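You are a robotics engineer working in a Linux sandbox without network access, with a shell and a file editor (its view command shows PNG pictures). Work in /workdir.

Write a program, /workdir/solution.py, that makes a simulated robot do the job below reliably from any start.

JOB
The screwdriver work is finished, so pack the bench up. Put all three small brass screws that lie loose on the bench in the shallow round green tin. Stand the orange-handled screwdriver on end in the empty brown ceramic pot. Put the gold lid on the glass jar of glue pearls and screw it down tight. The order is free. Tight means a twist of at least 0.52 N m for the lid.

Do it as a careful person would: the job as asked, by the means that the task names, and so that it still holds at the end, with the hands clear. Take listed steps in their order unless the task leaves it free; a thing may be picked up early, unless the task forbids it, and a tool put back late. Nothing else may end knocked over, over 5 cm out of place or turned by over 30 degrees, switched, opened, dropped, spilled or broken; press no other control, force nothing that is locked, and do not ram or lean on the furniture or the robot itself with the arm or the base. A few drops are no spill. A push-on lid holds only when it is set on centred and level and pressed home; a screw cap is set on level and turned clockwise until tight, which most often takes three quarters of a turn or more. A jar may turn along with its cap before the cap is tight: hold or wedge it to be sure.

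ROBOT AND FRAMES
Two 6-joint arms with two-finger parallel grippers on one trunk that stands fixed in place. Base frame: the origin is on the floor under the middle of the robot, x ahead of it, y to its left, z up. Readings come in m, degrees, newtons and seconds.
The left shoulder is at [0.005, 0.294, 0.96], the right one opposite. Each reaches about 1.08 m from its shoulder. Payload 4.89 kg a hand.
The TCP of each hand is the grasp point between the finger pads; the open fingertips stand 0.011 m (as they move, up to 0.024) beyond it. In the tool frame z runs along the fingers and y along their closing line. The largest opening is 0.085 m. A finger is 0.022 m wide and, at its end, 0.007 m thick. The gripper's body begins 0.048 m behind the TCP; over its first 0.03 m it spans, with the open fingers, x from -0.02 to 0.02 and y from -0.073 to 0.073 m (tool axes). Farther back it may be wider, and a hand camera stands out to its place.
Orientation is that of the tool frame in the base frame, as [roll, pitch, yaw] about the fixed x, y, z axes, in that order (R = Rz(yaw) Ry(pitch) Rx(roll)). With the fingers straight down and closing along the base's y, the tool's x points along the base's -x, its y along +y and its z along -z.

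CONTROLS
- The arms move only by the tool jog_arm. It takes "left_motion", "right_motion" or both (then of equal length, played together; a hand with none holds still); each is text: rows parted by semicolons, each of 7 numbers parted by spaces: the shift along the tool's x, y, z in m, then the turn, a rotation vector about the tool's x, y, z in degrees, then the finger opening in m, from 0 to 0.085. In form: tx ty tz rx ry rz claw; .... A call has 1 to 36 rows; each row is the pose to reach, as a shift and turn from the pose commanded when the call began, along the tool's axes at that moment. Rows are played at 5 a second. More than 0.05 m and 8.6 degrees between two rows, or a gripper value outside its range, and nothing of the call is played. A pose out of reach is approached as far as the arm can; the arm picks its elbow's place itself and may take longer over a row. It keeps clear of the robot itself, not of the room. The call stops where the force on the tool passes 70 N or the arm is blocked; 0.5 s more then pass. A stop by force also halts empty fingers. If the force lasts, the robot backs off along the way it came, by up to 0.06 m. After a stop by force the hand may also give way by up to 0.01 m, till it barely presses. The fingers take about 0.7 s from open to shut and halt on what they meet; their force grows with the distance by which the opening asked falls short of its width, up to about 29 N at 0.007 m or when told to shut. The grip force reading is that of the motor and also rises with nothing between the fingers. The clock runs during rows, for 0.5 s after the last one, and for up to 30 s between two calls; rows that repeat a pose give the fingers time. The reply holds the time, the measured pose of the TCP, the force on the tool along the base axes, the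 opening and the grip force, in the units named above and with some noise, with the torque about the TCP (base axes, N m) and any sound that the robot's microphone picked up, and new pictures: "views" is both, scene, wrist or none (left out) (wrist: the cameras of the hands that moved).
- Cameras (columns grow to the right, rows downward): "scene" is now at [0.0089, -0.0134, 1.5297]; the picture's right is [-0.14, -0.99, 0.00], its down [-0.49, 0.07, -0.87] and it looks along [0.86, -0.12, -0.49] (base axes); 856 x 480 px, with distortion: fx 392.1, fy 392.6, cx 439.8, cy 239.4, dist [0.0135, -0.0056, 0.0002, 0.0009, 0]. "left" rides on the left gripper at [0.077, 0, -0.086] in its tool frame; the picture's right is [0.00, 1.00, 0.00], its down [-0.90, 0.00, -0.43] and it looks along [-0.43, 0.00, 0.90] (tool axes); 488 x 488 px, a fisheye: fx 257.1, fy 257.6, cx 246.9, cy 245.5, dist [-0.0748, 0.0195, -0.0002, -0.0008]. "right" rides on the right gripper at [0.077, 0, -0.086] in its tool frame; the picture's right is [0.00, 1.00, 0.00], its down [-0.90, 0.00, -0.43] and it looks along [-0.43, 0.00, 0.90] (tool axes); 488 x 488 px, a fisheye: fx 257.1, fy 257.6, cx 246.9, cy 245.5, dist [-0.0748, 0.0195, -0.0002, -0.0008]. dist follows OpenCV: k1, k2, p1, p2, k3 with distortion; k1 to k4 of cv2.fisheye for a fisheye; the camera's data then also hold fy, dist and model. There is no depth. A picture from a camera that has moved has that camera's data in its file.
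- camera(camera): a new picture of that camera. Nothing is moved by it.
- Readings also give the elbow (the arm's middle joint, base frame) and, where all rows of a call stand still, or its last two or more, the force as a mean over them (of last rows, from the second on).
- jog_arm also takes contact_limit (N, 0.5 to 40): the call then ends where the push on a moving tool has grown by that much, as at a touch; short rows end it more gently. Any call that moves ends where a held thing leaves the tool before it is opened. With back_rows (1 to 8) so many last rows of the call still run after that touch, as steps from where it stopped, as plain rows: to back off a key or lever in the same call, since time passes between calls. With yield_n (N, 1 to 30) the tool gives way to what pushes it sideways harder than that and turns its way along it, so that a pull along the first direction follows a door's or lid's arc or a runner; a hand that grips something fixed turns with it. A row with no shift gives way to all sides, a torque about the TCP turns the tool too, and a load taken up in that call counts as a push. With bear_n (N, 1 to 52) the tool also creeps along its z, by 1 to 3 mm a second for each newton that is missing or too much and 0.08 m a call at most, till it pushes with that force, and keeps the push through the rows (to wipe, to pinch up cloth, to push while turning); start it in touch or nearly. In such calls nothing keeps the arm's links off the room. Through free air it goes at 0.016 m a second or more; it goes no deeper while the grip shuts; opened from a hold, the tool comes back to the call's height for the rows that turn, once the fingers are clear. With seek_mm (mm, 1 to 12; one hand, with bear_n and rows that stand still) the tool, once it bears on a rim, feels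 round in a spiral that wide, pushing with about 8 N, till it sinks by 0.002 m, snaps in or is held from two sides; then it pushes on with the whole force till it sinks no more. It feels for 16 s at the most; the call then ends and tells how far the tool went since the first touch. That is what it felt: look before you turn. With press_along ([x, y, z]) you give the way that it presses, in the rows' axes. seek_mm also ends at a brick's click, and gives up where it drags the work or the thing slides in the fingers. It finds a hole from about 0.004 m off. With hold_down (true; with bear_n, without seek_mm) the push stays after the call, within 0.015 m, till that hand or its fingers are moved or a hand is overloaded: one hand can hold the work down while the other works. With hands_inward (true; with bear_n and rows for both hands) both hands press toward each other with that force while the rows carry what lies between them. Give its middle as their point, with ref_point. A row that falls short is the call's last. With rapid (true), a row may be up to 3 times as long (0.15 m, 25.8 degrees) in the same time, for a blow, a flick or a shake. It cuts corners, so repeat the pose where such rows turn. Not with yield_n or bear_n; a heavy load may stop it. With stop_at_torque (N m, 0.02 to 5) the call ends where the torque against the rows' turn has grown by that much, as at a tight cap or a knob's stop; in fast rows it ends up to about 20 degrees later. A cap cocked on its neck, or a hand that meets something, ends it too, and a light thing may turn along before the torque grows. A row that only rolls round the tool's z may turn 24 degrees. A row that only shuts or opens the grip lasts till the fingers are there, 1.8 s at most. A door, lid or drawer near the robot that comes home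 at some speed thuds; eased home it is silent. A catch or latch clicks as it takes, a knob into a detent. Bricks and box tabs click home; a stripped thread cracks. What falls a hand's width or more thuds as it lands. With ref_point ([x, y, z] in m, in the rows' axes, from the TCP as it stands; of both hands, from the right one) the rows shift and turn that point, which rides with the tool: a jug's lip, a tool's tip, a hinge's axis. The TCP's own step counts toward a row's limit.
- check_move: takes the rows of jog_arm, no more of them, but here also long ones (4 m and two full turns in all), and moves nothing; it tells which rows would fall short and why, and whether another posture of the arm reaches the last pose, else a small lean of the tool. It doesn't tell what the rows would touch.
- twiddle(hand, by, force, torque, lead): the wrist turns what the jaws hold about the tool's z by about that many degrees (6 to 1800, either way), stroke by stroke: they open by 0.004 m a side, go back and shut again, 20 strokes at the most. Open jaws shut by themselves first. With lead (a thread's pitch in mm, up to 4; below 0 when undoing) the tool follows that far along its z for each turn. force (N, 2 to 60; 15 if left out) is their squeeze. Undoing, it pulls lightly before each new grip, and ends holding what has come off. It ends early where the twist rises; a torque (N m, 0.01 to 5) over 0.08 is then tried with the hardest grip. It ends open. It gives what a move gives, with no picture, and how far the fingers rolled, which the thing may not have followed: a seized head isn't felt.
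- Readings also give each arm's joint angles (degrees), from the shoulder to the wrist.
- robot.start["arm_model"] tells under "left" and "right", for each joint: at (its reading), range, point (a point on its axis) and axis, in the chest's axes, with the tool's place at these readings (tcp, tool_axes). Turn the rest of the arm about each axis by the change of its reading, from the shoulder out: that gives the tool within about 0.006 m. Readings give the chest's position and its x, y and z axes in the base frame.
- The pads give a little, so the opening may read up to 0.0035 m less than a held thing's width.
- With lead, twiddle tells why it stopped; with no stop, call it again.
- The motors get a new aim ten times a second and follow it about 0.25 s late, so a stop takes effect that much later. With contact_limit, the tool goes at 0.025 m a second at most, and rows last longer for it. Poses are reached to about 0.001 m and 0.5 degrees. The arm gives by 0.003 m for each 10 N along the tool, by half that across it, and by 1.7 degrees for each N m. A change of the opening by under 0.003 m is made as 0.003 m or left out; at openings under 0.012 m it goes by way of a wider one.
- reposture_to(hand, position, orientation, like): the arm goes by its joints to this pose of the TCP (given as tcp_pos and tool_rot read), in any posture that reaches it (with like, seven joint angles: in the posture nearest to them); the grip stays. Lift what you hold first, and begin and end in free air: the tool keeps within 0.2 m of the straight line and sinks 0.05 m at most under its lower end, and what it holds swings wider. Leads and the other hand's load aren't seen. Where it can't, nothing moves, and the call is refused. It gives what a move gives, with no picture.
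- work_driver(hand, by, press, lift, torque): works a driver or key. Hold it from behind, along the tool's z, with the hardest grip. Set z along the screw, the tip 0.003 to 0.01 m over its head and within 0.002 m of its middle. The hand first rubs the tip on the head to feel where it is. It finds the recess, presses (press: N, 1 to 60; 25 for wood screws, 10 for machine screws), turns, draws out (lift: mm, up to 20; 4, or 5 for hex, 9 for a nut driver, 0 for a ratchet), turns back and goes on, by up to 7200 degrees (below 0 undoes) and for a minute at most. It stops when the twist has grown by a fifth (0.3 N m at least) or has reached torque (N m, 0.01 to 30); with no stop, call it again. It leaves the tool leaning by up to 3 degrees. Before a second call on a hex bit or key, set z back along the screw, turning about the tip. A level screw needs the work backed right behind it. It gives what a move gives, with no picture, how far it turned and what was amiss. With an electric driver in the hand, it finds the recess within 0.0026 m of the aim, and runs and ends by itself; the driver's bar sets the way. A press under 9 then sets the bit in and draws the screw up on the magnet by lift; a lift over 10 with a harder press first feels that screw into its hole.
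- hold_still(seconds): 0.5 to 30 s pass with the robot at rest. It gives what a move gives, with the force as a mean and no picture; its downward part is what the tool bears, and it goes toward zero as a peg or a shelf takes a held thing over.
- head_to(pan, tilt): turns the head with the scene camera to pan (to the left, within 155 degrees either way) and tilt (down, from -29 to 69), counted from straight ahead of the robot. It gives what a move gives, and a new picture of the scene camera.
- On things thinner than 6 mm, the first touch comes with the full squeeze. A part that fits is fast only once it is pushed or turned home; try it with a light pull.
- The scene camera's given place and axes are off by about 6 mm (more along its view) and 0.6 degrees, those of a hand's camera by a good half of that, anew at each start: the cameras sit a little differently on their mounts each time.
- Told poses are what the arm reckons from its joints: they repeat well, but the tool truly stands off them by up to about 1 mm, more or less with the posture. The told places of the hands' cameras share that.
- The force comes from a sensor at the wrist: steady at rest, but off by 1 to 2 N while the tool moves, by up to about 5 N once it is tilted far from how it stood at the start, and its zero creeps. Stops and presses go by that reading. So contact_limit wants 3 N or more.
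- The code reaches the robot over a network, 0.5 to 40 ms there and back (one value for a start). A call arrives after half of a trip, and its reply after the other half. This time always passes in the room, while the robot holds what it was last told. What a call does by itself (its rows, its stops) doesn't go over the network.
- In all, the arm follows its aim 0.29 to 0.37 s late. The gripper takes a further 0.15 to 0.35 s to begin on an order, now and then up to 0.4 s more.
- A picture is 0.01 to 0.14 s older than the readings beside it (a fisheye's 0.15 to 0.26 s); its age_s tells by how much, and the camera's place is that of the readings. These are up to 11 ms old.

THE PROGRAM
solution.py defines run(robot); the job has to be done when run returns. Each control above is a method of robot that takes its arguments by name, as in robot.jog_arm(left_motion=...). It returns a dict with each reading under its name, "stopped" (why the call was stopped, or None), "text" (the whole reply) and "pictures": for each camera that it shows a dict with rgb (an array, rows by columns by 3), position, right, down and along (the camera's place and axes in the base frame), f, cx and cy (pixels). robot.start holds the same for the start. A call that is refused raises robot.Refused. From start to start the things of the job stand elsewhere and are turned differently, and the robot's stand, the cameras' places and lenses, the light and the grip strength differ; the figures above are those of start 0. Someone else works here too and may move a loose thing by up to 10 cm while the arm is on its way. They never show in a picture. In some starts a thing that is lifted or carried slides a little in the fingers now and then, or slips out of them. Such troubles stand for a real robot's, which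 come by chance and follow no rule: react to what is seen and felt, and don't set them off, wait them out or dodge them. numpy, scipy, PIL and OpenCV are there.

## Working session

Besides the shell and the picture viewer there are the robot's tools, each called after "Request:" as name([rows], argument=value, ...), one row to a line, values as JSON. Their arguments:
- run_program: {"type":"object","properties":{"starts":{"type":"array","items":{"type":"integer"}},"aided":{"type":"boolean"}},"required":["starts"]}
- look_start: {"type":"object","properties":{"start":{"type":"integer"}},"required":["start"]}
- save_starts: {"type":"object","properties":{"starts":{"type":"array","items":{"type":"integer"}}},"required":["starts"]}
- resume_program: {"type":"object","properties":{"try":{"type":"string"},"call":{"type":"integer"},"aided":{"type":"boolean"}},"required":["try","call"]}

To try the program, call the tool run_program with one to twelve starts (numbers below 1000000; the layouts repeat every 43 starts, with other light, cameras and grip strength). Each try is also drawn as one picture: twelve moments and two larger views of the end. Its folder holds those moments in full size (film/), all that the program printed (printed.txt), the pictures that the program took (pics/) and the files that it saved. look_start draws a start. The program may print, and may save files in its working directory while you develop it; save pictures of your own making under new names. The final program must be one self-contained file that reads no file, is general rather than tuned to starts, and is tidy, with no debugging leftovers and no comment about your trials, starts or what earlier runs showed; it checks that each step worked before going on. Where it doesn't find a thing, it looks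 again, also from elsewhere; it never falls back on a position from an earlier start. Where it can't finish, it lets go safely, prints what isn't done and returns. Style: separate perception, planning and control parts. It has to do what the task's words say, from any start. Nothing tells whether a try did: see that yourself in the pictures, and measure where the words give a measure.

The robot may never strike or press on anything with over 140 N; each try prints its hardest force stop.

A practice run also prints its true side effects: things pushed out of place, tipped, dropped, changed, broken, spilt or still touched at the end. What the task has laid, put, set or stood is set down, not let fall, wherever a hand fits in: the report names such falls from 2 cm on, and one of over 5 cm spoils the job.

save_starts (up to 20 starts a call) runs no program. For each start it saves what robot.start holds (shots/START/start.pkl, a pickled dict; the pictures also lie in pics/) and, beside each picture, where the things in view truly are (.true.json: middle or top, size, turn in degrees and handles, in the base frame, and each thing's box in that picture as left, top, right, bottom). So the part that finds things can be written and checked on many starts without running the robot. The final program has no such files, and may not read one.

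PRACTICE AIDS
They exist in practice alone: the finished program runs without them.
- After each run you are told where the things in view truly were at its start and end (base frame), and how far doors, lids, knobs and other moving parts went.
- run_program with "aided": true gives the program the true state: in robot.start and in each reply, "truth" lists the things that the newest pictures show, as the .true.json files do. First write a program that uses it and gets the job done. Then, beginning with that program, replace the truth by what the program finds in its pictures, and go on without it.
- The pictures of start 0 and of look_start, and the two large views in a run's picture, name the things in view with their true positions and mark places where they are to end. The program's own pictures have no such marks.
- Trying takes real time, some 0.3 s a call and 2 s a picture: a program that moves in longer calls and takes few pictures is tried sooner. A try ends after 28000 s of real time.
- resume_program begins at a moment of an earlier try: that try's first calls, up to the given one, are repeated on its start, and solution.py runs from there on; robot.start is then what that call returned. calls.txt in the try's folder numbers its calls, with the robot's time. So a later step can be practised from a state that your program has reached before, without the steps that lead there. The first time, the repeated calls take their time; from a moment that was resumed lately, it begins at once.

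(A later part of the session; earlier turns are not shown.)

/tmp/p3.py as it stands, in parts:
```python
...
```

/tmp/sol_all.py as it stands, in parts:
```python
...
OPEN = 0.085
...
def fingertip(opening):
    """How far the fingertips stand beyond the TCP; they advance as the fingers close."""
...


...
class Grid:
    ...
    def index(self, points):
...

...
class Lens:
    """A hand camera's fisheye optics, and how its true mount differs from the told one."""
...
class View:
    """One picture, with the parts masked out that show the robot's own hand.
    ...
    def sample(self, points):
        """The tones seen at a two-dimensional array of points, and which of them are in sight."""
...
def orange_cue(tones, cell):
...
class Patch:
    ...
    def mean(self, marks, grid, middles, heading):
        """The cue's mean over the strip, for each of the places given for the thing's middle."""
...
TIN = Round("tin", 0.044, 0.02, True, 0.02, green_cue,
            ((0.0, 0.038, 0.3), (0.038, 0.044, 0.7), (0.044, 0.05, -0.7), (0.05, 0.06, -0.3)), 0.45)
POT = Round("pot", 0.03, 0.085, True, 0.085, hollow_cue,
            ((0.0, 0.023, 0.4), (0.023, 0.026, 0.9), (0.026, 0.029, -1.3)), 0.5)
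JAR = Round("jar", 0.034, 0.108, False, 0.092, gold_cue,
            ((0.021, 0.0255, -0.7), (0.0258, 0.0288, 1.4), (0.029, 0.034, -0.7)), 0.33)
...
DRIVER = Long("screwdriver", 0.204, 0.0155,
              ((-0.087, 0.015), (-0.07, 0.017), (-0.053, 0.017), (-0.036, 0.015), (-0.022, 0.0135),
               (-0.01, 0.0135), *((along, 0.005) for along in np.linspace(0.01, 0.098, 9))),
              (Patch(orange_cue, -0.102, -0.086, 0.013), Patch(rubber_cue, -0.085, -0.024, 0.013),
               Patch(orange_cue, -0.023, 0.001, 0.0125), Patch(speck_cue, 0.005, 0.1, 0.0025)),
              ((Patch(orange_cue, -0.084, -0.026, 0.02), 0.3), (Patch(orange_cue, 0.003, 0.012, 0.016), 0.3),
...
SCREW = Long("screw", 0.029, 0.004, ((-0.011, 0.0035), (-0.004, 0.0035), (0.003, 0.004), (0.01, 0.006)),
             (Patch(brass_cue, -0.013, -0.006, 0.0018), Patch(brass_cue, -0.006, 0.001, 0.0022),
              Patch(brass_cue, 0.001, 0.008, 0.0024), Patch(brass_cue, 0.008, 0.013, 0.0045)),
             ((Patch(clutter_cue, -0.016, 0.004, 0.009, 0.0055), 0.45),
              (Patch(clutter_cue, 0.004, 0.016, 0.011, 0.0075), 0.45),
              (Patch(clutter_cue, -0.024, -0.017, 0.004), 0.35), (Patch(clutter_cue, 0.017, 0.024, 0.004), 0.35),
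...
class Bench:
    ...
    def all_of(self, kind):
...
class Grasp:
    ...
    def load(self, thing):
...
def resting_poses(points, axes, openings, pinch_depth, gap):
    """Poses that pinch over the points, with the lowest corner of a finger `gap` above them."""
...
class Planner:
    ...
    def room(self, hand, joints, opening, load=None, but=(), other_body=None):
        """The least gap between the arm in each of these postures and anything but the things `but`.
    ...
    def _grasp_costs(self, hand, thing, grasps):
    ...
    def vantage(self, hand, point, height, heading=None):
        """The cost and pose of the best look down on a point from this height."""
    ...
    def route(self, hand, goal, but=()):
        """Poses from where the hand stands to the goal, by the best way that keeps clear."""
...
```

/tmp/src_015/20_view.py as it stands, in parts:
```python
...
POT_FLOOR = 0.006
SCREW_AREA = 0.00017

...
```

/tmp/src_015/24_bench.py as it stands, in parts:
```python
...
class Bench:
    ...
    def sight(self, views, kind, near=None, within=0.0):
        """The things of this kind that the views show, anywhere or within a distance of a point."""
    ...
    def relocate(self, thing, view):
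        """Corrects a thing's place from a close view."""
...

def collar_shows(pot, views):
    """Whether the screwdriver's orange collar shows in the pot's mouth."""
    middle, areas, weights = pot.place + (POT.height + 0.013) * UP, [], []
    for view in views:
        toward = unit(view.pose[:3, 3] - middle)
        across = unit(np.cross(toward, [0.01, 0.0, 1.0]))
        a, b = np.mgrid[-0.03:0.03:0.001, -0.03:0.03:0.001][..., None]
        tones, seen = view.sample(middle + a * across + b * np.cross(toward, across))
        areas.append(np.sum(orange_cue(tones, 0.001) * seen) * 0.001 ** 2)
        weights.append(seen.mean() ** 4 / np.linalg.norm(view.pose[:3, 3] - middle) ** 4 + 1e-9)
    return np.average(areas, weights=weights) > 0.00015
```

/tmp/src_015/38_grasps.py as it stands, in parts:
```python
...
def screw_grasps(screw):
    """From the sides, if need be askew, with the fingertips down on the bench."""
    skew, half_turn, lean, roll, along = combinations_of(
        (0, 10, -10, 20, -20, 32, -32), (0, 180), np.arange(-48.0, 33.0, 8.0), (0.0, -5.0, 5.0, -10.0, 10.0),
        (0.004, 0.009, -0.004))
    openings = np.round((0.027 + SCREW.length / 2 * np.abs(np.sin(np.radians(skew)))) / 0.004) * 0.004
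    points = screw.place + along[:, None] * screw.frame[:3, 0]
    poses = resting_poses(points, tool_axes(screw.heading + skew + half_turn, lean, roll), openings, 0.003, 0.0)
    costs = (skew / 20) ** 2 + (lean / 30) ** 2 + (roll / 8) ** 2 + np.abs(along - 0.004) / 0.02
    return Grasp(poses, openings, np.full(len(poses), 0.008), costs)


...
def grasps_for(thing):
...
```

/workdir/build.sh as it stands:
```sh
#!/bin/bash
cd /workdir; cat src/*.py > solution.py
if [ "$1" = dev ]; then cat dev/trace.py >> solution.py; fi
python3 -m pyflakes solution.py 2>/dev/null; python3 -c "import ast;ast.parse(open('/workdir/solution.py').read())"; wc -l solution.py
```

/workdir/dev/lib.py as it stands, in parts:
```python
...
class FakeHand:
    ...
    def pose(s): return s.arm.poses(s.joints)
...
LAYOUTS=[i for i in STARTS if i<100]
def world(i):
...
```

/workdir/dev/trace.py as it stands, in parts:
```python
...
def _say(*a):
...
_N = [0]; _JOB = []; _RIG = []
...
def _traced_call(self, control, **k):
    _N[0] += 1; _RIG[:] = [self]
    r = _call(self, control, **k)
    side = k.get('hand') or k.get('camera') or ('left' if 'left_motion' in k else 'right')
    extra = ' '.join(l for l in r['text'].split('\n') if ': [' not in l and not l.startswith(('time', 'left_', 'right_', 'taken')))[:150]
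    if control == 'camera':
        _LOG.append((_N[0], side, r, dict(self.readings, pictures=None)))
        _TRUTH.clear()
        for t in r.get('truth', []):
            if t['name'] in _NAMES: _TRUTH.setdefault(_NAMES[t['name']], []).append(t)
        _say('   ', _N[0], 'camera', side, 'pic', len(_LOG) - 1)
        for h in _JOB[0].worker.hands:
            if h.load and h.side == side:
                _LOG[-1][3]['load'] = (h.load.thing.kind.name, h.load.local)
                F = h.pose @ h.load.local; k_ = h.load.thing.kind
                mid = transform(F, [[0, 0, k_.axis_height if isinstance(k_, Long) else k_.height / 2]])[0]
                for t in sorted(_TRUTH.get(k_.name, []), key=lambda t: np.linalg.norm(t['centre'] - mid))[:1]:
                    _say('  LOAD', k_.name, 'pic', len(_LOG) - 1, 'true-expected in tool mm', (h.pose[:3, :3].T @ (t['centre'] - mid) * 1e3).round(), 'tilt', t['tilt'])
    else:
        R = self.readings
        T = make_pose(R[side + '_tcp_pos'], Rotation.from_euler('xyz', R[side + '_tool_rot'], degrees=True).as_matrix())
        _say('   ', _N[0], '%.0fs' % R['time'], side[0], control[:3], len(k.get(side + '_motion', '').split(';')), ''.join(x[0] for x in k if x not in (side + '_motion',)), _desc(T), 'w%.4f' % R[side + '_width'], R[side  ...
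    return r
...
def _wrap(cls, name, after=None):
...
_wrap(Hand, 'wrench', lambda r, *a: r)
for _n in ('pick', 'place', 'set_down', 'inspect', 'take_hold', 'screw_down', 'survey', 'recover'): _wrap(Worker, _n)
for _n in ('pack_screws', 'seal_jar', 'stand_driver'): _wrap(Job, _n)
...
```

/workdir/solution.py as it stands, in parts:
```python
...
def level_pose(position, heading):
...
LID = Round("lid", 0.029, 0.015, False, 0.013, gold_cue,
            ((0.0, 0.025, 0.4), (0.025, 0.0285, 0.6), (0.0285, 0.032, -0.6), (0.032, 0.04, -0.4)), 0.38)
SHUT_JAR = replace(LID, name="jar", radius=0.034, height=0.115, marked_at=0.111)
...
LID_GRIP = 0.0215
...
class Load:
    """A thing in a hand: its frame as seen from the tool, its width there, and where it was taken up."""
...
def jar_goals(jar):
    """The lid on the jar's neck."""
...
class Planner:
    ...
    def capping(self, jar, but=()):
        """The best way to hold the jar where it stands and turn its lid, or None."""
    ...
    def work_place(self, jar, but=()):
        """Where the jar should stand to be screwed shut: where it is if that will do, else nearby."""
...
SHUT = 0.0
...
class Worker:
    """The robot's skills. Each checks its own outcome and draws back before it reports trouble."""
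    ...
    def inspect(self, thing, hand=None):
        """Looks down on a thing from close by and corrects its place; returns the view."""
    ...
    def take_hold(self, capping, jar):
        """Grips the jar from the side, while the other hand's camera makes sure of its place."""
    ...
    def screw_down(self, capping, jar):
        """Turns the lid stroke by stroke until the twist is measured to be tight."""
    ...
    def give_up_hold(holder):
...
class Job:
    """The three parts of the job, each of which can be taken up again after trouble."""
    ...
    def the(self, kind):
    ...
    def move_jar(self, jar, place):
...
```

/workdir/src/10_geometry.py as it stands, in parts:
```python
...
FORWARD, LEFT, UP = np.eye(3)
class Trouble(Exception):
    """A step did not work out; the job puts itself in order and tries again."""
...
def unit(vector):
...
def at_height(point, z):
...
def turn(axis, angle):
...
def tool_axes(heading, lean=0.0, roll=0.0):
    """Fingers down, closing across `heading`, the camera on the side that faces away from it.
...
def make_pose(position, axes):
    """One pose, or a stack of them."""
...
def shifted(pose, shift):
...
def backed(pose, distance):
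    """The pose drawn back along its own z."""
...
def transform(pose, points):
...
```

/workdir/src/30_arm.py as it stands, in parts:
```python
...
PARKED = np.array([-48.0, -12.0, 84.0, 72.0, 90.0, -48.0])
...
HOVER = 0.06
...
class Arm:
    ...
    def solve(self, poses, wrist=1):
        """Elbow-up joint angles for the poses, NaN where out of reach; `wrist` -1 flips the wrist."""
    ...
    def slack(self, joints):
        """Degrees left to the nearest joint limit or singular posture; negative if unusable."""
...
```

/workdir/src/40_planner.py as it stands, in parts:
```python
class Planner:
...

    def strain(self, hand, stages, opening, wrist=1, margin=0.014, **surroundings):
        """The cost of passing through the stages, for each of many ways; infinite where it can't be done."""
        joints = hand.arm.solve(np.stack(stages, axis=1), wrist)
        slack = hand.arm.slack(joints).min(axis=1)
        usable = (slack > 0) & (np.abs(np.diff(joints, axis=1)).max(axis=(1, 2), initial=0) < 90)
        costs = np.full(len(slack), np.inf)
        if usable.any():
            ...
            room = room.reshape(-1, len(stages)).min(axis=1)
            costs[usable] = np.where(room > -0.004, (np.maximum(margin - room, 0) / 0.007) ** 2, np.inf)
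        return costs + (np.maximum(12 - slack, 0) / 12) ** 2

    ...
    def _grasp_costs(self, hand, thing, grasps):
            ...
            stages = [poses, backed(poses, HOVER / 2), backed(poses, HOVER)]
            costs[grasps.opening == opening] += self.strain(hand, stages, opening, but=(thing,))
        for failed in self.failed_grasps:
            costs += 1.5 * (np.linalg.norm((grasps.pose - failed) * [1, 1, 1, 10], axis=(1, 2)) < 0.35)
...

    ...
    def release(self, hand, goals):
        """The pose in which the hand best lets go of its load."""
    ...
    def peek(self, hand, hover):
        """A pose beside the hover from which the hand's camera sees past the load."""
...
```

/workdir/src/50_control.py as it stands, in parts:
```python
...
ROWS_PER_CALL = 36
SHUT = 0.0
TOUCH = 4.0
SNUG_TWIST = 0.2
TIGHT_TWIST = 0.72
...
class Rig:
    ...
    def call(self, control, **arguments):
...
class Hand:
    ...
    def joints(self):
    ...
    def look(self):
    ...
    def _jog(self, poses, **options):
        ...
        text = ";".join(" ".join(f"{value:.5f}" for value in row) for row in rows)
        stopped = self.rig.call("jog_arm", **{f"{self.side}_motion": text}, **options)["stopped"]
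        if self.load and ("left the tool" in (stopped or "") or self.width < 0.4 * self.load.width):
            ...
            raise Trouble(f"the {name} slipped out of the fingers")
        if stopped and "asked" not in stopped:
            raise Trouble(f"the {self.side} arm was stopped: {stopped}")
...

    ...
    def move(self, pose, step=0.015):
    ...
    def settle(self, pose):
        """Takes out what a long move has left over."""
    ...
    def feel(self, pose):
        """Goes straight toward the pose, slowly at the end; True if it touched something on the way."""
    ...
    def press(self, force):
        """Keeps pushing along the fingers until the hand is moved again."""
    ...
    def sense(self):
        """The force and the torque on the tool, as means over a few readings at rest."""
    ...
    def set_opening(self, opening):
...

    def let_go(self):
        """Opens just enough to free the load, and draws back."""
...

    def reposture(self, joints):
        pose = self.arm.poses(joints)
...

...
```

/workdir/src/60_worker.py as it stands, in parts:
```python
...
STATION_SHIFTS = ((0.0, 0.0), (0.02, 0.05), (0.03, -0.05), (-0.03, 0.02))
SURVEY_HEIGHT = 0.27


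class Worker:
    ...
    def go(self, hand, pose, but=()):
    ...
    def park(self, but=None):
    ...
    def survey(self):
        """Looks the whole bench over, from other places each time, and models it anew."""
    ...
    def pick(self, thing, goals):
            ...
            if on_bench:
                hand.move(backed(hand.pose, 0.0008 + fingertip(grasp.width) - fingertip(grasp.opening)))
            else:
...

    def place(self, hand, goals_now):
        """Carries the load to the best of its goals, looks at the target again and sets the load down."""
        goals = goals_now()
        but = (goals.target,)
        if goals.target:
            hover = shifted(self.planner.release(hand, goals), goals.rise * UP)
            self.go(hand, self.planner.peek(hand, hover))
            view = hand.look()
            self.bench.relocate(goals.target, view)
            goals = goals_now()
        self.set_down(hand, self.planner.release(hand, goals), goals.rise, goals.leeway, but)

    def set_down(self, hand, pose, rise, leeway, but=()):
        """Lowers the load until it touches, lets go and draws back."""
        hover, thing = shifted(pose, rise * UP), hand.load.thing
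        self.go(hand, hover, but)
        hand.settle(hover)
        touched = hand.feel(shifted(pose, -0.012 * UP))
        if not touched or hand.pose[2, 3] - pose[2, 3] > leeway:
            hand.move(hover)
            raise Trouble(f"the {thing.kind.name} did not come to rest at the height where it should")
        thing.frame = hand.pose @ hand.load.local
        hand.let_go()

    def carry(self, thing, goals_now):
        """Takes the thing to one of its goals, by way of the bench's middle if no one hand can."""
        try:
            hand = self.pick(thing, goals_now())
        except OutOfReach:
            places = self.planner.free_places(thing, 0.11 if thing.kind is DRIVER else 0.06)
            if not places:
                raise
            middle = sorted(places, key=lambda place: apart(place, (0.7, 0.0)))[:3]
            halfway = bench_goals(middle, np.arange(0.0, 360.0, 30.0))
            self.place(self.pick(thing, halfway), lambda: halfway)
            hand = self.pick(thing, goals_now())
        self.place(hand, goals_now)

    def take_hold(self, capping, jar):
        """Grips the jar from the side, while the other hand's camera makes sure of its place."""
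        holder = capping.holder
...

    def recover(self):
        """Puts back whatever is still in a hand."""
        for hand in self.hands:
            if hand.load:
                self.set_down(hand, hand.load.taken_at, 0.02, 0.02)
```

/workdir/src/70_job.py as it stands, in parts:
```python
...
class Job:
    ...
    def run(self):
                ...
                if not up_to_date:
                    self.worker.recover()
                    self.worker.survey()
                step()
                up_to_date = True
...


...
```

```bash
cd /workdir && python3 - <<'E'
import pickle,collections
O=[]
for r in (1,25): O+=pickle.load(open(f'runs/020_start{r}/out.pkl','rb'))
print('lean roll skew along half w1 w2 dz moved noise')
for o in O:
    if o[6]<0.003: print(o)
for k,name in ((0,'lean'),(1,'roll'),(2,'skew'),(3,'along')):
    c=collections.defaultdict(list)
    for o in O: c[abs(o[k])].append(o[6]>0.003)
    print(name,{a:'%d/%d'%(sum(v),len(v)) for a,v in sorted(c.items())})
print(sorted(collections.Counter(round(o[5],3) for o in O).items()))
print(sorted(o[8] for o in O if o[6]>0.003)[-15:])
E
```

```text
lean roll skew along half w1 w2 dz moved noise
(-8, 10, -42, 0.004, 180, 0.0, 0.0, np.float64(5.1), 10, [-0.6, -0.2])
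(32, 0, 0, 0.004, 0, 0.0059, 0.0, np.float64(2.8), 17, [-1.0, 1.2])
(-24, 10, 0, 0.004, 180, 0.0095, 0.0, np.float64(-0.8), 2, [-0.2, -1.1])
(-24, -10, -20, 0.004, 180, 0.0, 0.0, np.float64(2.1), 4, [-0.7, -0.1])
(0, 0, 0, 0.004, 180, -1, -1, -1000.0, 0, [-1.2, 0.5])
(-8, -10, -42, 0.009, 0, 0.0017, 0.0, np.float64(4.7), 9, [0.9, 1.0])
(24, -5, -32, 0.009, 0, 0.0, 0.0, np.float64(-0.7), 42, [2.7, -0.5])
(-24, 10, 0, 0.004, 180, 0.0, 0.0, np.float64(2.8), 1, [-1.5, 1.7])
(0, 0, 0, 0.004, 0, 0.0, 0.0, np.float64(0.2), 66, [0.2, 1.3])
(0, -10, 42, 0.009, 180, 0.0096, 0.0, np.float64(1.6), 8, [0.3, -0.4])
(-24, -10, 32, 0.009, 180, 0.0, 0.0, np.float64(-2.1), 19, [1.2, 0.3])
(-40, 10, 32, 0.009, 180, 0.0, 0.0, np.float64(2.7), 5, [-2.2, -0.2])
(24, -10, -42, 0.004, 180, 0.0, 0.0, np.float64(2.3), 1, [0.1, 0.8])
(-16, -10, 32, 0.004, 0, 0.0, 0.0, np.float64(2.3), 4, [-1.6, -0.7])
(24, -10, 0, 0.004, 0, 0.0092, 0.0, np.float64(-0.4), 0, [0.4, 0.8])
(-40, -10, 32, 0.004, 180, 0.0104, 0.0, np.float64(-0.6), 26, [-0.0, 1.5])
lean {0: '12/15', 8: '35/37', 16: '29/30', 24: '25/32', 32: '10/11', 40: '13/15'}
roll {0: '50/53', 5: '40/41', 10: '34/46'}
skew {0: '34/40', 10: '20/20', 20: '17/18', 32: '25/30', 42: '28/32'}
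along {0.004: '52/63', 0.009: '72/77'}
[(-1, 1), (0.0, 9), (0.002, 1), (0.004, 8), (0.006, 13), (0.007, 2), (0.009, 2), (0.01, 95), (0.011, 9)]
[7, 8, 8, 9, 9, 10, 10, 10, 11, 15, 16, 27, 38, 46, 142]
```

```bash
cd /workdir && cat > /tmp/p5.py <<'E'
exec(open('/workdir/dev/lib.py').read())
np.set_printoptions(precision=3,suppress=True,linewidth=200)
B,H,P=world(1); B.relief=B.relief*0; h=H[1]
h.joints=h.arm.solve(P.vantage(h,np.array([0.75,-0.25,0]),0.27)[1]); print(h.joints)
for s in B.all_of(SCREW):
  T=resting_poses((s.place+0.004*s.frame[:3,0])[None],tool_axes(np.array([s.heading+180])),np.array([0.028]),0.003,0.0)[0]
  h.opening=0.028; print(s.place,h.arm.solve(backed(T,0.04)),h.arm.slack(h.arm.solve(backed(T,0.04))))
  try: print(len(P.route(h,backed(T,0.04))))
  except Trouble as e: print(e)
E
OMP_NUM_THREADS=1 python3 /tmp/p5.py; python3 -c "
import pickle; print([i for i,o in enumerate(pickle.load(open('/workdir/runs/020_start1/out.pkl','rb'))) if o[5]==-1])"
```

```text
[  6.449  42.437  34.661  77.098  90.    -33.551]
[ 0.835 -0.272  0.935] [  0.819  41.916  53.29   95.207  90.    -47.181] 41.29012821244396
8
[ 0.8   -0.399  0.935] [ -8.764  35.322  64.383  99.706  90.    173.236] -2.2359651593605463
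37
[0.838 0.038 0.935] [  21.786      nan      nan      nan   90.    -140.214] -90.0
a pose is out of the right arm's reach
[43]
```

```bash
cd /workdir && python3 - <<'E'
def sub(f,a,b,n=1):
    s=open('src/'+f).read(); assert s.count(a)>=1,(f,a); open('src/'+f,'w').write(s.replace(a,b,n))
sub('38_grasps.py','''        (0, 10, -10, 20, -20, 32, -32), (0, 180), np.arange(-48.0, 33.0, 8.0), (0.0, -5.0, 5.0, -10.0, 10.0),
        (0.004, 0.009, -0.004))''','''        (0, 10, -10, 20, -20, 32, -32, 43, -43), (0, 180), np.arange(-48.0, 33.0, 8.0), (0, 5, -5, 10, -10),
        (0.009, 0.004, -0.004))''')
sub('38_grasps.py','''    costs = (skew / 20) ** 2 + (lean / 30) ** 2 + (roll / 8) ** 2 + np.abs(along - 0.004) / 0.02''',
'''    costs = (skew / 28) ** 2 + (lean / 32) ** 2 + np.abs(roll / 7) ** 3 + (0.009 - along) / 0.012''')
E
cat > /tmp/p6.py <<'E'
exec(open('/workdir/dev/lib.py').read())
np.set_printoptions(precision=3,suppress=True,linewidth=200)
rng=np.random.default_rng(int(sys.argv[1])); n=bad=0; t0=time.time()
for i in rng.permutation(LAYOUTS):
    B,H,P=world(i)
    for h in H:
        poses=[h.arm.poses(PARKED)]
        for t in B.things:
            if t.kind in (TIN,POT): 
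                c,p=P.vantage(h,t.place,0.2)
                if c<np.inf: poses.append(p)
                continue
            g=grasps_for(t); g=g[rng.permutation(len(g.cost))[:150]]; c=P._grasp_costs(h,t,g); ok=np.nonzero(c<4)[0]
            poses+= [backed(g.pose[k],HOVER) for k in ok[:3]]
        for _ in range(6):
            a,b=rng.choice(len(poses),2) 
            h.joints=h.arm.solve(poses[a]); h.opening=h.width=0.05; n+=1
            try: P.route(h,poses[b])
            except Trouble as e: bad+=1; print(i,h.side,e,h.joints.round(),h.arm.solve(poses[b]).round(),poses[a][:3,3],poses[b][:3,3],P.room(h,np.array([h.joints,h.arm.solve(poses[b])]),0.05),flush=True)
        h.joints=PARKED.copy(); h.opening=h.width=OPEN
    if time.time()-t0>400: break
print(n,bad)
E
(OMP_NUM_THREADS=1 timeout 550 python3 -u /tmp/p6.py 0 > /tmp/p6.txt 2>&1 &  OMP_NUM_THREADS=1 timeout 550 python3 -u /tmp/p3.py; wait; cat /tmp/p6.txt)
```

```text
0 edge 0.58 n3 (0.835 -0.237 h62) r h52 l-8 r-5 o0.028 c2.4 || drv l h-101 l-25 r0 c0.4
1 edge 0.63 n3  || drv l h-71 l-25 r0 c0.3
2 edge 0.68 n3 (0.970 -0.281 h-95) r h75 l16 r-5 o0.028 c1.1 || drv r h121 l-25 r0 c0.3
3 edge 0.68 n3  || drv l h-100 l-25 r0 c0.3
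4 edge 0.68 n3 (0.897 -0.092 h126) r h136 l-8 r-5 o0.028 c1.3 || drv l h-85 l-25 r11 c1.0
5 edge 0.63 n3 (0.944 -0.264 h74) r h84 l8 r-5 o0.028 c5.3 || drv l h68 l-25 r0 c0.5
7 edge 0.68 n3  || drv r h-90 l-25 r0 c0.6
8 edge 0.63 n3 (0.799 0.024 h4) r h14 l24 r5 o0.028 c1.3 || drv l h-78 l-25 r0 c0.3
10 edge 0.63 n3 (0.841 -0.080 h114) r h124 l-16 r-5 o0.028 c1.1 || drv r h81 l-25 r0 c0.3
11 edge 0.63 n3 (0.744 -0.039 h127) r h137 l-8 r0 o0.028 c1.1 || drv r h108 l-25 r0 c0.4
12 edge 0.58 n3 (0.794 -0.035 h-63) r h137 l-24 r-5 o0.032 c2.7 | (0.801 0.015 h-148) r h12 l0 r0 o0.032 c2.1 || drv r h78 l-20 r0 c0.9
14 edge 0.68 n3  || drv r h-5 l-15 r10 c2.0
15 edge 0.58 n3  || drv r h97 l-25 r0 c0.4
16 edge 0.63 n3  || drv l h-80 l-23 r22 c3.9
17 edge 0.68 n3 (0.888 0.078 h174) r h154 l-40 r0 o0.032 c2.9 || drv r h-67 l-25 r0 c0.5
18 edge 0.68 n3  || drv l h-94 l-25 r0 c0.3
20 edge 0.58 n3  || drv l h-104 l-25 r0 c0.3
21 edge 0.62 n3 (0.901 -0.219 h3) r h3 l8 r5 o0.028 c4.6 || drv l h87 l-25 r0 c0.7
22 edge 0.63 n3 (0.830 0.039 h13) r h33 l32 r0 o0.032 c2.2 || drv l h-122 l-25 r0 c0.4
23 edge 0.58 n3  || drv r h90 l-25 r0 c0.4
25 edge 0.63 n3  || drv l h-68 l-25 r0 c0.3
27 edge 0.68 n3 (0.896 -0.011 h-63) r h137 l-24 r-5 o0.032 c1.8 | (0.900 -0.098 h-132) r h-152 l-8 r0 o0.032 c1.7 || drv l h-65 l-25 r11 c1.0
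28 edge 0.63 n3 (1.030 -0.040 h71) NONE || drv l h-85 l-25 r0 c0.3
29 edge 0.58 n3  || drv l h-80 l-23 r22 c3.9
288 0
```

```bash
cd /workdir && python3 - <<'E'
def sub(f,a,b,n=1):
    s=open('src/'+f).read(); assert s.count(a)>=1,(f,a); open('src/'+f,'w').write(s.replace(a,b,n))
def between(f,a,b,new):
    s=open('src/'+f).read(); i=s.index(a); j=s.index(b,i); open('src/'+f,'w').write(s[:i]+new+s[j:])

sub('40_planner.py','def strain(self, hand, stages, opening, wrist=1, margin=0.014, **surroundings):\n        """The cost of passing through the stages, for each of many ways; infinite where it can\'t be done."""',
'def strain(self, hand, stages, opening, wrist=1, margin=0.014, overlap=0.004, **surroundings):\n        """The cost of passing through the stages, for each of many ways; infinite where it can\'t be done.\n\n        The models are drawn large, so a little overlap is costly but allowed.\n        """')
sub('40_planner.py','np.where(room > -0.004,','np.where(room > -overlap,')
sub('40_planner.py','''            costs[grasps.opening == opening] += self.strain(hand, stages, opening, but=(thing,))''',
'''            costs[grasps.opening == opening] += self.strain(
                hand, stages, opening, overlap=0.009 if thing.kind is SCREW else 0.004, but=(thing,))''')

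between('50_control.py','        stopped = self.rig.call("jog_arm"','        if stopped and "asked"','''        stopped = self.rig.call("jog_arm", **{f"{self.side}_motion": text}, **options)["stopped"] or ""
        if self.load and ("left the tool" in stopped or self.width < EMPTY):
            name = self.load.thing.kind.name
            self.let_go(lower_first=self.width > EMPTY)
            raise Trouble(f"the {name} slipped out of the fingers")
''')
between('50_control.py','    def let_go(self):','    def reposture','''    def let_go(self, lower_first=False):
        """Opens just enough to free the load, if need be after lowering it to a touch, and draws back."""
        load, self.load = self.load, None
        if lower_first:
            self.feel(shifted(self.pose, -0.2 * UP))
        self.set_opening(load.release_opening)
        self.move(backed(self.pose, HOVER), 0.008)

''')
sub('50_control.py','SHUT = 0.0\n','SHUT = 0.0\nEMPTY = 0.002\n')

sub('60_worker.py','''                hand.move(backed(hand.pose, 0.0008 + fingertip(grasp.width) - fingertip(grasp.opening)))''',
'''                rise_of_lower_finger = (grasp.opening - grasp.width) / 2 * abs(grasp.pose[2, 1])
                hand.move(shifted(hand.pose, -rise_of_lower_finger * UP))''')
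between('60_worker.py','    def place(self, hand, goals_now):','    def carry(','''    def place(self, hand, goals_now):
        """Carries the load to the best of its goals, looks at the target again and sets the load down."""
        goals = goals_now()
        target = goals.target and goals.target.kind
        if target:
            hover = shifted(self.planner.release(hand, goals), goals.rise * UP)
            self.go(hand, self.planner.peek(hand, hover))
            view = hand.look()
            if target is POT and not butt_shows(hand.pose @ hand.load.local, view):
                raise Trouble("the screwdriver has shifted in the fingers")
            self.bench.relocate(goals.target, view)
            goals = goals_now()
        pose = self.planner.release(hand, goals)
        self.go(hand, shifted(pose, goals.rise * UP), (goals.target,))
        if target is JAR:
            self.seat_lid(hand, pose)
        else:
            self.lower(hand, pose, goals.rise, goals.leeway)
        if target is POT and butt_shows(hand.pose @ hand.load.local, hand.look()):
            hand.move(shifted(pose, goals.rise * UP))
            raise Trouble("the screwdriver has missed the pot")
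        hand.load.thing.frame = hand.pose @ hand.load.local
        hand.let_go()

    @staticmethod
    def lower(hand, pose, rise, leeway):
        """Lowers the load from `rise` above the pose until it touches, which it must do within `leeway`."""
        hand.settle(shifted(pose, rise * UP))
        if not hand.feel(shifted(pose, -0.015 * UP)) or hand.pose[2, 3] - pose[2, 3] > leeway:
            hand.move(shifted(pose, rise * UP))
            raise Trouble(f"the {hand.load.thing.kind.name} did not come to rest at the height where it should")

    @staticmethod
    def seat_lid(hand, pose):
        """Feels the lid onto the neck, where it proves its seat by taking up the jar's weight.

        While it lands on the rim instead, the torque tells on which side the neck lies.
        """
        above = shifted(pose, 0.015 * UP)
        for _ in range(10):
            hand.move(above)
            hand.settle(above)
            free_force, free_torque = hand.sense()
            if not hand.feel(shifted(above, -0.028 * UP)):
                break
            hand.press(TOUCH)
            landed, toward_neck = hand.pose, np.cross(UP, hand.sense()[1] - free_torque) + 1e-9 * FORWARD
            hand.move(shifted(landed, 0.0045 * UP))
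            if free_force[2] - hand.sense()[0][2] > JAR_WEIGHT / 2 and hand.feel(shifted(landed, -0.004 * UP)):
                return
            above = make_pose(at_height(landed[:3, 3], above[2, 3]) + 0.002 * unit(toward_neck), above[:3, :3])
        hand.move(above)
        raise Trouble("the lid does not find its seat on the jar")

''')
between('60_worker.py','    def recover(self):','            if hand.load:','XXX') if False else None
s=open('src/60_worker.py').read(); i=s.index('    def recover(self):')
open('src/60_worker.py','w').write(s[:i]+'''    def put_back(self, hand):
        """Returns the load to where it was taken up, or failing that sets it down on the spot."""
        try:
            self.go(hand, shifted(hand.load.taken_at, 0.025 * UP))
            self.lower(hand, hand.load.taken_at, 0.025, 0.025)
            hand.let_go()
        finally:
            if hand.load:
                hand.let_go(lower_first=True)

    def empty_hands(self):
        for hand in self.hands:
            if hand.load:
                self.put_back(hand)
''')
sub('60_worker.py','SURVEY_HEIGHT = 0.27\n','SURVEY_HEIGHT = 0.27\nJAR_WEIGHT = 1.8\n')
sub('70_job.py','''                    self.worker.recover()
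                    self.worker.survey()''','''                    self.worker.empty_hands()
                    self.worker.survey()''')
sub('70_job.py','''        self.worker.recover()
        self.worker.park()
''','''        try:
            self.worker.empty_hands()
            self.worker.park()
        except Trouble as trouble:
            print(f"Trouble: {trouble}.")
''')
s=open('src/24_bench.py').read(); i=s.index('def collar_shows')
open('src/24_bench.py','w').write(s[:i]+'''def orange_area(point, radius, view):
    """How much orange the view shows around a point, and what share of that spot is in sight."""
    toward = unit(view.pose[:3, 3] - point)
    across = unit(np.cross(toward, [0.01, 0.0, 1.0]))
    a, b = np.mgrid[-radius:radius:0.001, -radius:radius:0.001][..., None]
    tones, seen = view.sample(point + a * across + b * np.cross(toward, across))
    return np.sum(orange_cue(tones, 0.001) * seen) * 0.001 ** 2, seen.mean()


def collar_shows(pot, views):
    """Whether the screwdriver's orange collar shows in the pot's mouth."""
    mouth = pot.place + (POT.height + 0.013) * UP
    areas, in_sight = np.transpose([orange_area(mouth, 0.03, view) for view in views])
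    distances = np.array([np.linalg.norm(view.pose[:3, 3] - mouth) for view in views])
    return np.average(areas, weights=(in_sight / distances) ** 4 + 1e-9) > 0.00015


def butt_shows(frame, view):
    """Whether the orange butt of a screwdriver with this frame shows in the view."""
    return orange_area(transform(frame, [[-0.093, 0.0, DRIVER.axis_height]])[0], 0.014, view)[0] > 0.00008
''')
sub('../dev/trace.py',"for _n in ('pick', 'place', 'set_down', 'inspect', 'take_hold', 'screw_down', 'survey', 'recover'): _wrap(Worker, _n)",
"""for _n in ('pick', 'place', 'inspect', 'take_hold', 'screw_down', 'survey', 'put_back'): _wrap(Worker, _n)
_wrap(Hand, 'sense', lambda r, *a: r.round(2).tolist())
_orange = orange_area
def orange_area(p, r, v):
    x = _orange(p, r, v)
    if r < 0.02: _say('  BUTT %.0f %.2f' % (x[0] * 1e6, x[1]))
    return x""")
sub('../dev/trace.py',"    else:\n        R = self.readings","    elif control != 'hold_still':\n        R = self.readings")
E
./build.sh dev; cat > /tmp/butt.py <<'E'
exec(open('/workdir/dev/lib.py').read())
import re
for r in ('015_start0','015_start2','015_start4','015_start12'):
    t=open(f'/workdir/runs/{r}/trace.txt').read(); k=int(re.search(r'LOAD screwdriver pic (\d+)',t).group(1))
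    D=pickle.load(open(f'/workdir/runs/{r}/log.pkl','rb')); n,side,x,R=D['log'][k]
    p=x['pictures'][side]; L=Lens(p); L.mount=D['mounts'][side]; v=View(p,L,R[side+'_width'])
    T=make_pose(R[side+'_tcp_pos'],Rotation.from_euler('xyz',R[side+'_tool_rot'],degrees=True).as_matrix())
    out=[]
    for ang,sh in ((0,0),(10,0),(-10,0),(20,0),(-20,0),(30,0),(-30,0),(0,0.01),(0,-0.01),(0,0.02),(0,-0.02)):
        F=T@make_pose([sh,0,0],turn(LEFT,ang))@R['load'][1]
        out.append(round(1e6*orange_area(transform(F,[[-0.093,0,DRIVER.axis_height]])[0],0.014,v)[0]))
    print(out)
E
python3 /tmp/butt.py; grep -h TIN runs/01[45]_*/trace.txt | awk '{print $3"/"$5}' | sort | tr '\n' ' '
```

```text
1844 solution.py
[358, 312, 173, 255, 0, 143, 0, 368, 168, 143, 0]
[349, 305, 122, 242, 0, 118, 0, 351, 133, 163, 0]
[357, 316, 118, 218, 0, 84, 0, 358, 141, 162, 0]
[393, 343, 263, 269, 0, 177, 0, 384, 229, 112, 0]
0/0 0/0 0/0 0/0 0/0 0/0 0/0 0/0 1/115 1/116 1/119 1/124 1/125 1/125 1/126 1/136 2/254 2/256 2/266 2/276 2/278 2/279 2/280 2/290 2/304 3/409 3/434 3/435 3/446 3/460 
```

```bash
cd /workdir && sed -i 's/^SCREW_AREA = 0.00017/SCREW_AREA = 0.00014/' src/20_view.py && sed -i 's/0.014, view)\[0\] > 0.00008/0.014, view)[0] > 0.00012/' src/24_bench.py && cat > dev/e7.py <<'E'

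def _run(self):
    w=self.worker; w.survey(); jar=self.the(JAR); lid=self.the(LID); home=lid.place.copy()
    place=self.planner.work_place(jar,[lid]); self.move_jar(jar,place)
    seat=Worker.seat_lid
    def truth(h,tag):
        h.look(); print(tag,[(t['centre'],t['tilt']) for n in ('lid','jar') for t in _TRUTH.get(n,[])])
    for tilt in (0,4,8,13):
        def tilted(hand,pose):
            p=make_pose(pose[:3,3],pose[:3,:3]@turn(LEFT,tilt))
            p=shifted(p,at_height((pose@hand.load.local)[:3,3]-(p@hand.load.local)[:3,3],0))
            seat(hand,p); truth(hand,'seated %d z %.4f'%(tilt,hand.pose[2,3]-0.935))
        w.seat_lid=tilted
        try:
            w.carry(lid,lambda: jar_goals(jar))
        except Trouble as e:
            print(tilt,e); w.empty_hands(); continue
        truth(w.hands[0],'released'); self.bench.things.remove(lid); jar.kind=SHUT_JAR
        c=self.planner.capping(jar); w.take_hold(c,jar); t=c.turner; n0=_N[0]
        try: w.screw_down(c,jar)
        except Trouble as e: print(e)
        truth(t,'screwed calls %d..%d'%(n0,_N[0]))
        t.set_opening(0.075); t.move(backed(t.pose,-HOVER))
        r=t.rig.call('twiddle',hand=t.side,by=-400,force=40,lead=-3.5,torque=1.2); print(r['text'][-420:].replace('\n',' ')[:420], [l for l in r['text'].split('\n') if ': [' not in l][:6], t.width, t.pose[2,3]-0.935)
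        if t.width>0.062: t.set_opening(SHUT)
        t.opening=SHUT; t.move(shifted(t.pose,0.025*UP)); truth(t,'off')
        lid.frame=level_pose(home,0); self.bench.things.append(lid); jar.kind=JAR
        taken=make_pose(home+LID_GRIP*UP,t.pose[:3,:3]); t.load=Load(lid,np.linalg.inv(taken)@lid.frame,t.width,taken)
        w.give_up_hold(c.holder); w.park(but=t); w.put_back(t); w.inspect(jar,t)
Job.run=_run
E
./build.sh dev; cat dev/e7.py >> solution.py
```

```text
1844 solution.py
```

Request:
run_program(starts=[1], aided=true)

```text
start 1: the program ran to its end; ended at 952 s after 628 calls; force stops 0; side effects: none; picture: runs/021_start1/film.png
truly, at the start (base frame, m): spare capstan middle [0.835, -0.272, 0.94], turned -132.0 degrees; green tin middle [0.685, -0.308, 0.945], turned 87.0 degrees; spare capstan middle [0.8, -0.399, 0.94], turned -2.0 degrees; spare capstan middle [0.838, 0.038, 0.94], turned -18.0 degrees; cross screwdriver middle [0.713, 0.07, 0.95], turned -71.0 degrees; brush jar middle [0.823, -0.142, 0.977], turned -25.0 degrees; jar of glue pearls middle [0.828, 0.153, 0.989], turned 88.0 degrees
truly, at the end (base frame, m): spare capstan middle [0.835, -0.272, 0.94], turned -132.0 degrees; green tin middle [0.685, -0.308, 0.945], turned 87.0 degrees; spare capstan middle [0.8, -0.399, 0.94], turned -2.0 degrees; spare capstan middle [0.838, 0.038, 0.94], turned -18.0 degrees; cross screwdriver middle [0.713, 0.07, 0.95], turned -71.0 degrees; brush jar middle [0.823, -0.142, 0.977], turned -25.0 degrees; jar of glue pearls middle [0.826, 0.154, 0.989], turned 88.0 degrees; lid middle [0.771, 0.252, 0.942], turned 74.0 degrees; mixing cup middle [0.97, 0.31, 0.978], turned -90.0 degrees; kitchen scale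 tare button middle [0.934, 0.425, 0.954], slid to -0.0 (shut 0.0, open 0.002); jacket thermometer needle middle [1.013, 0.18, 0.983], turned to 0.0 degrees (shut 0.0, open 270.0); loose bare key middle [0.905, 0.027, 0.973], turned -90.0 degrees; glue pot switch middle [1.014, 0.133, 0.982], turned to -14.0 degrees (shut -14.0, open 14.0); loose bare key middle [0.938, 0.027, 0.973], turned -90.0 degrees; key cradle middle [0.938, 0.015, 0.951], turned -90.0 degrees; loose bare key middle [0.971, 0.027, 0.973], turned -90.0 degrees
truly, parts that move: kitchen scale tare button slides from 0 (shut) to 2 (open) mm: -0 at the start, -0 to -0 on the way, -0 at the end; glue pot switch turns from -14 (shut) to 14 (open) degrees: -14 at the start, -14 to -14 on the way, -14 at the end; jacket thermometer needle turns from 0 (shut) to 270 (open) degrees: 0 at the start, 0 to 0 on the way, 0 at the end
seated 0 z 0.1210 [([0.828, 0.153, 1.042], 0), ([0.828, 0.153, 0.989], 0)]
released [([0.828, 0.153, 1.042], 0), ([0.828, 0.153, 0.989], 0)]
screwed calls 59..88 [([0.826, 0.154, 1.039], 0), ([0.826, 0.154, 0.989], 0)]
ce: [1.1, -1.8, -4.2] right_torque: [0.57, -0.23, 0.3] right_width: 0.0672 right_grip_force: 36.4 right_joint angles: [19.0, 58.6, 0.0, 39.4, -5.2, -49.8, -9.2] right_elbow: [0.401, -0.295, 1.1809] chest position: [0.0001, -0.0001, 0.9602] chest axes: [[1.0, 0.0, 0.0], [0.0, 1.0, 0.0], [0.0, 0.0, 1.0]] head pan, tilt: [-1.0, 39.9] fingers rolled: -400.0 strokes: 3 stopped: it has come off its thread and is still held ['time: 279.6', 'left_width: 0.0571', 'left_grip_force: 36.9', 'right_width: 0.0672', 'right_grip_force: 36.4', 'fingers rolled: -400.0'] 0.0571 0.12870000000000004
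off [([0.827, 0.154, 1.073], 0), ([0.826, 0.154, 0.989], 0)]
4 the lid does not find its seat on the jar
8 the lid does not find its seat on the jar
13 the lid does not find its seat on the jar
calls 628 time 952.4 cpu 52
```

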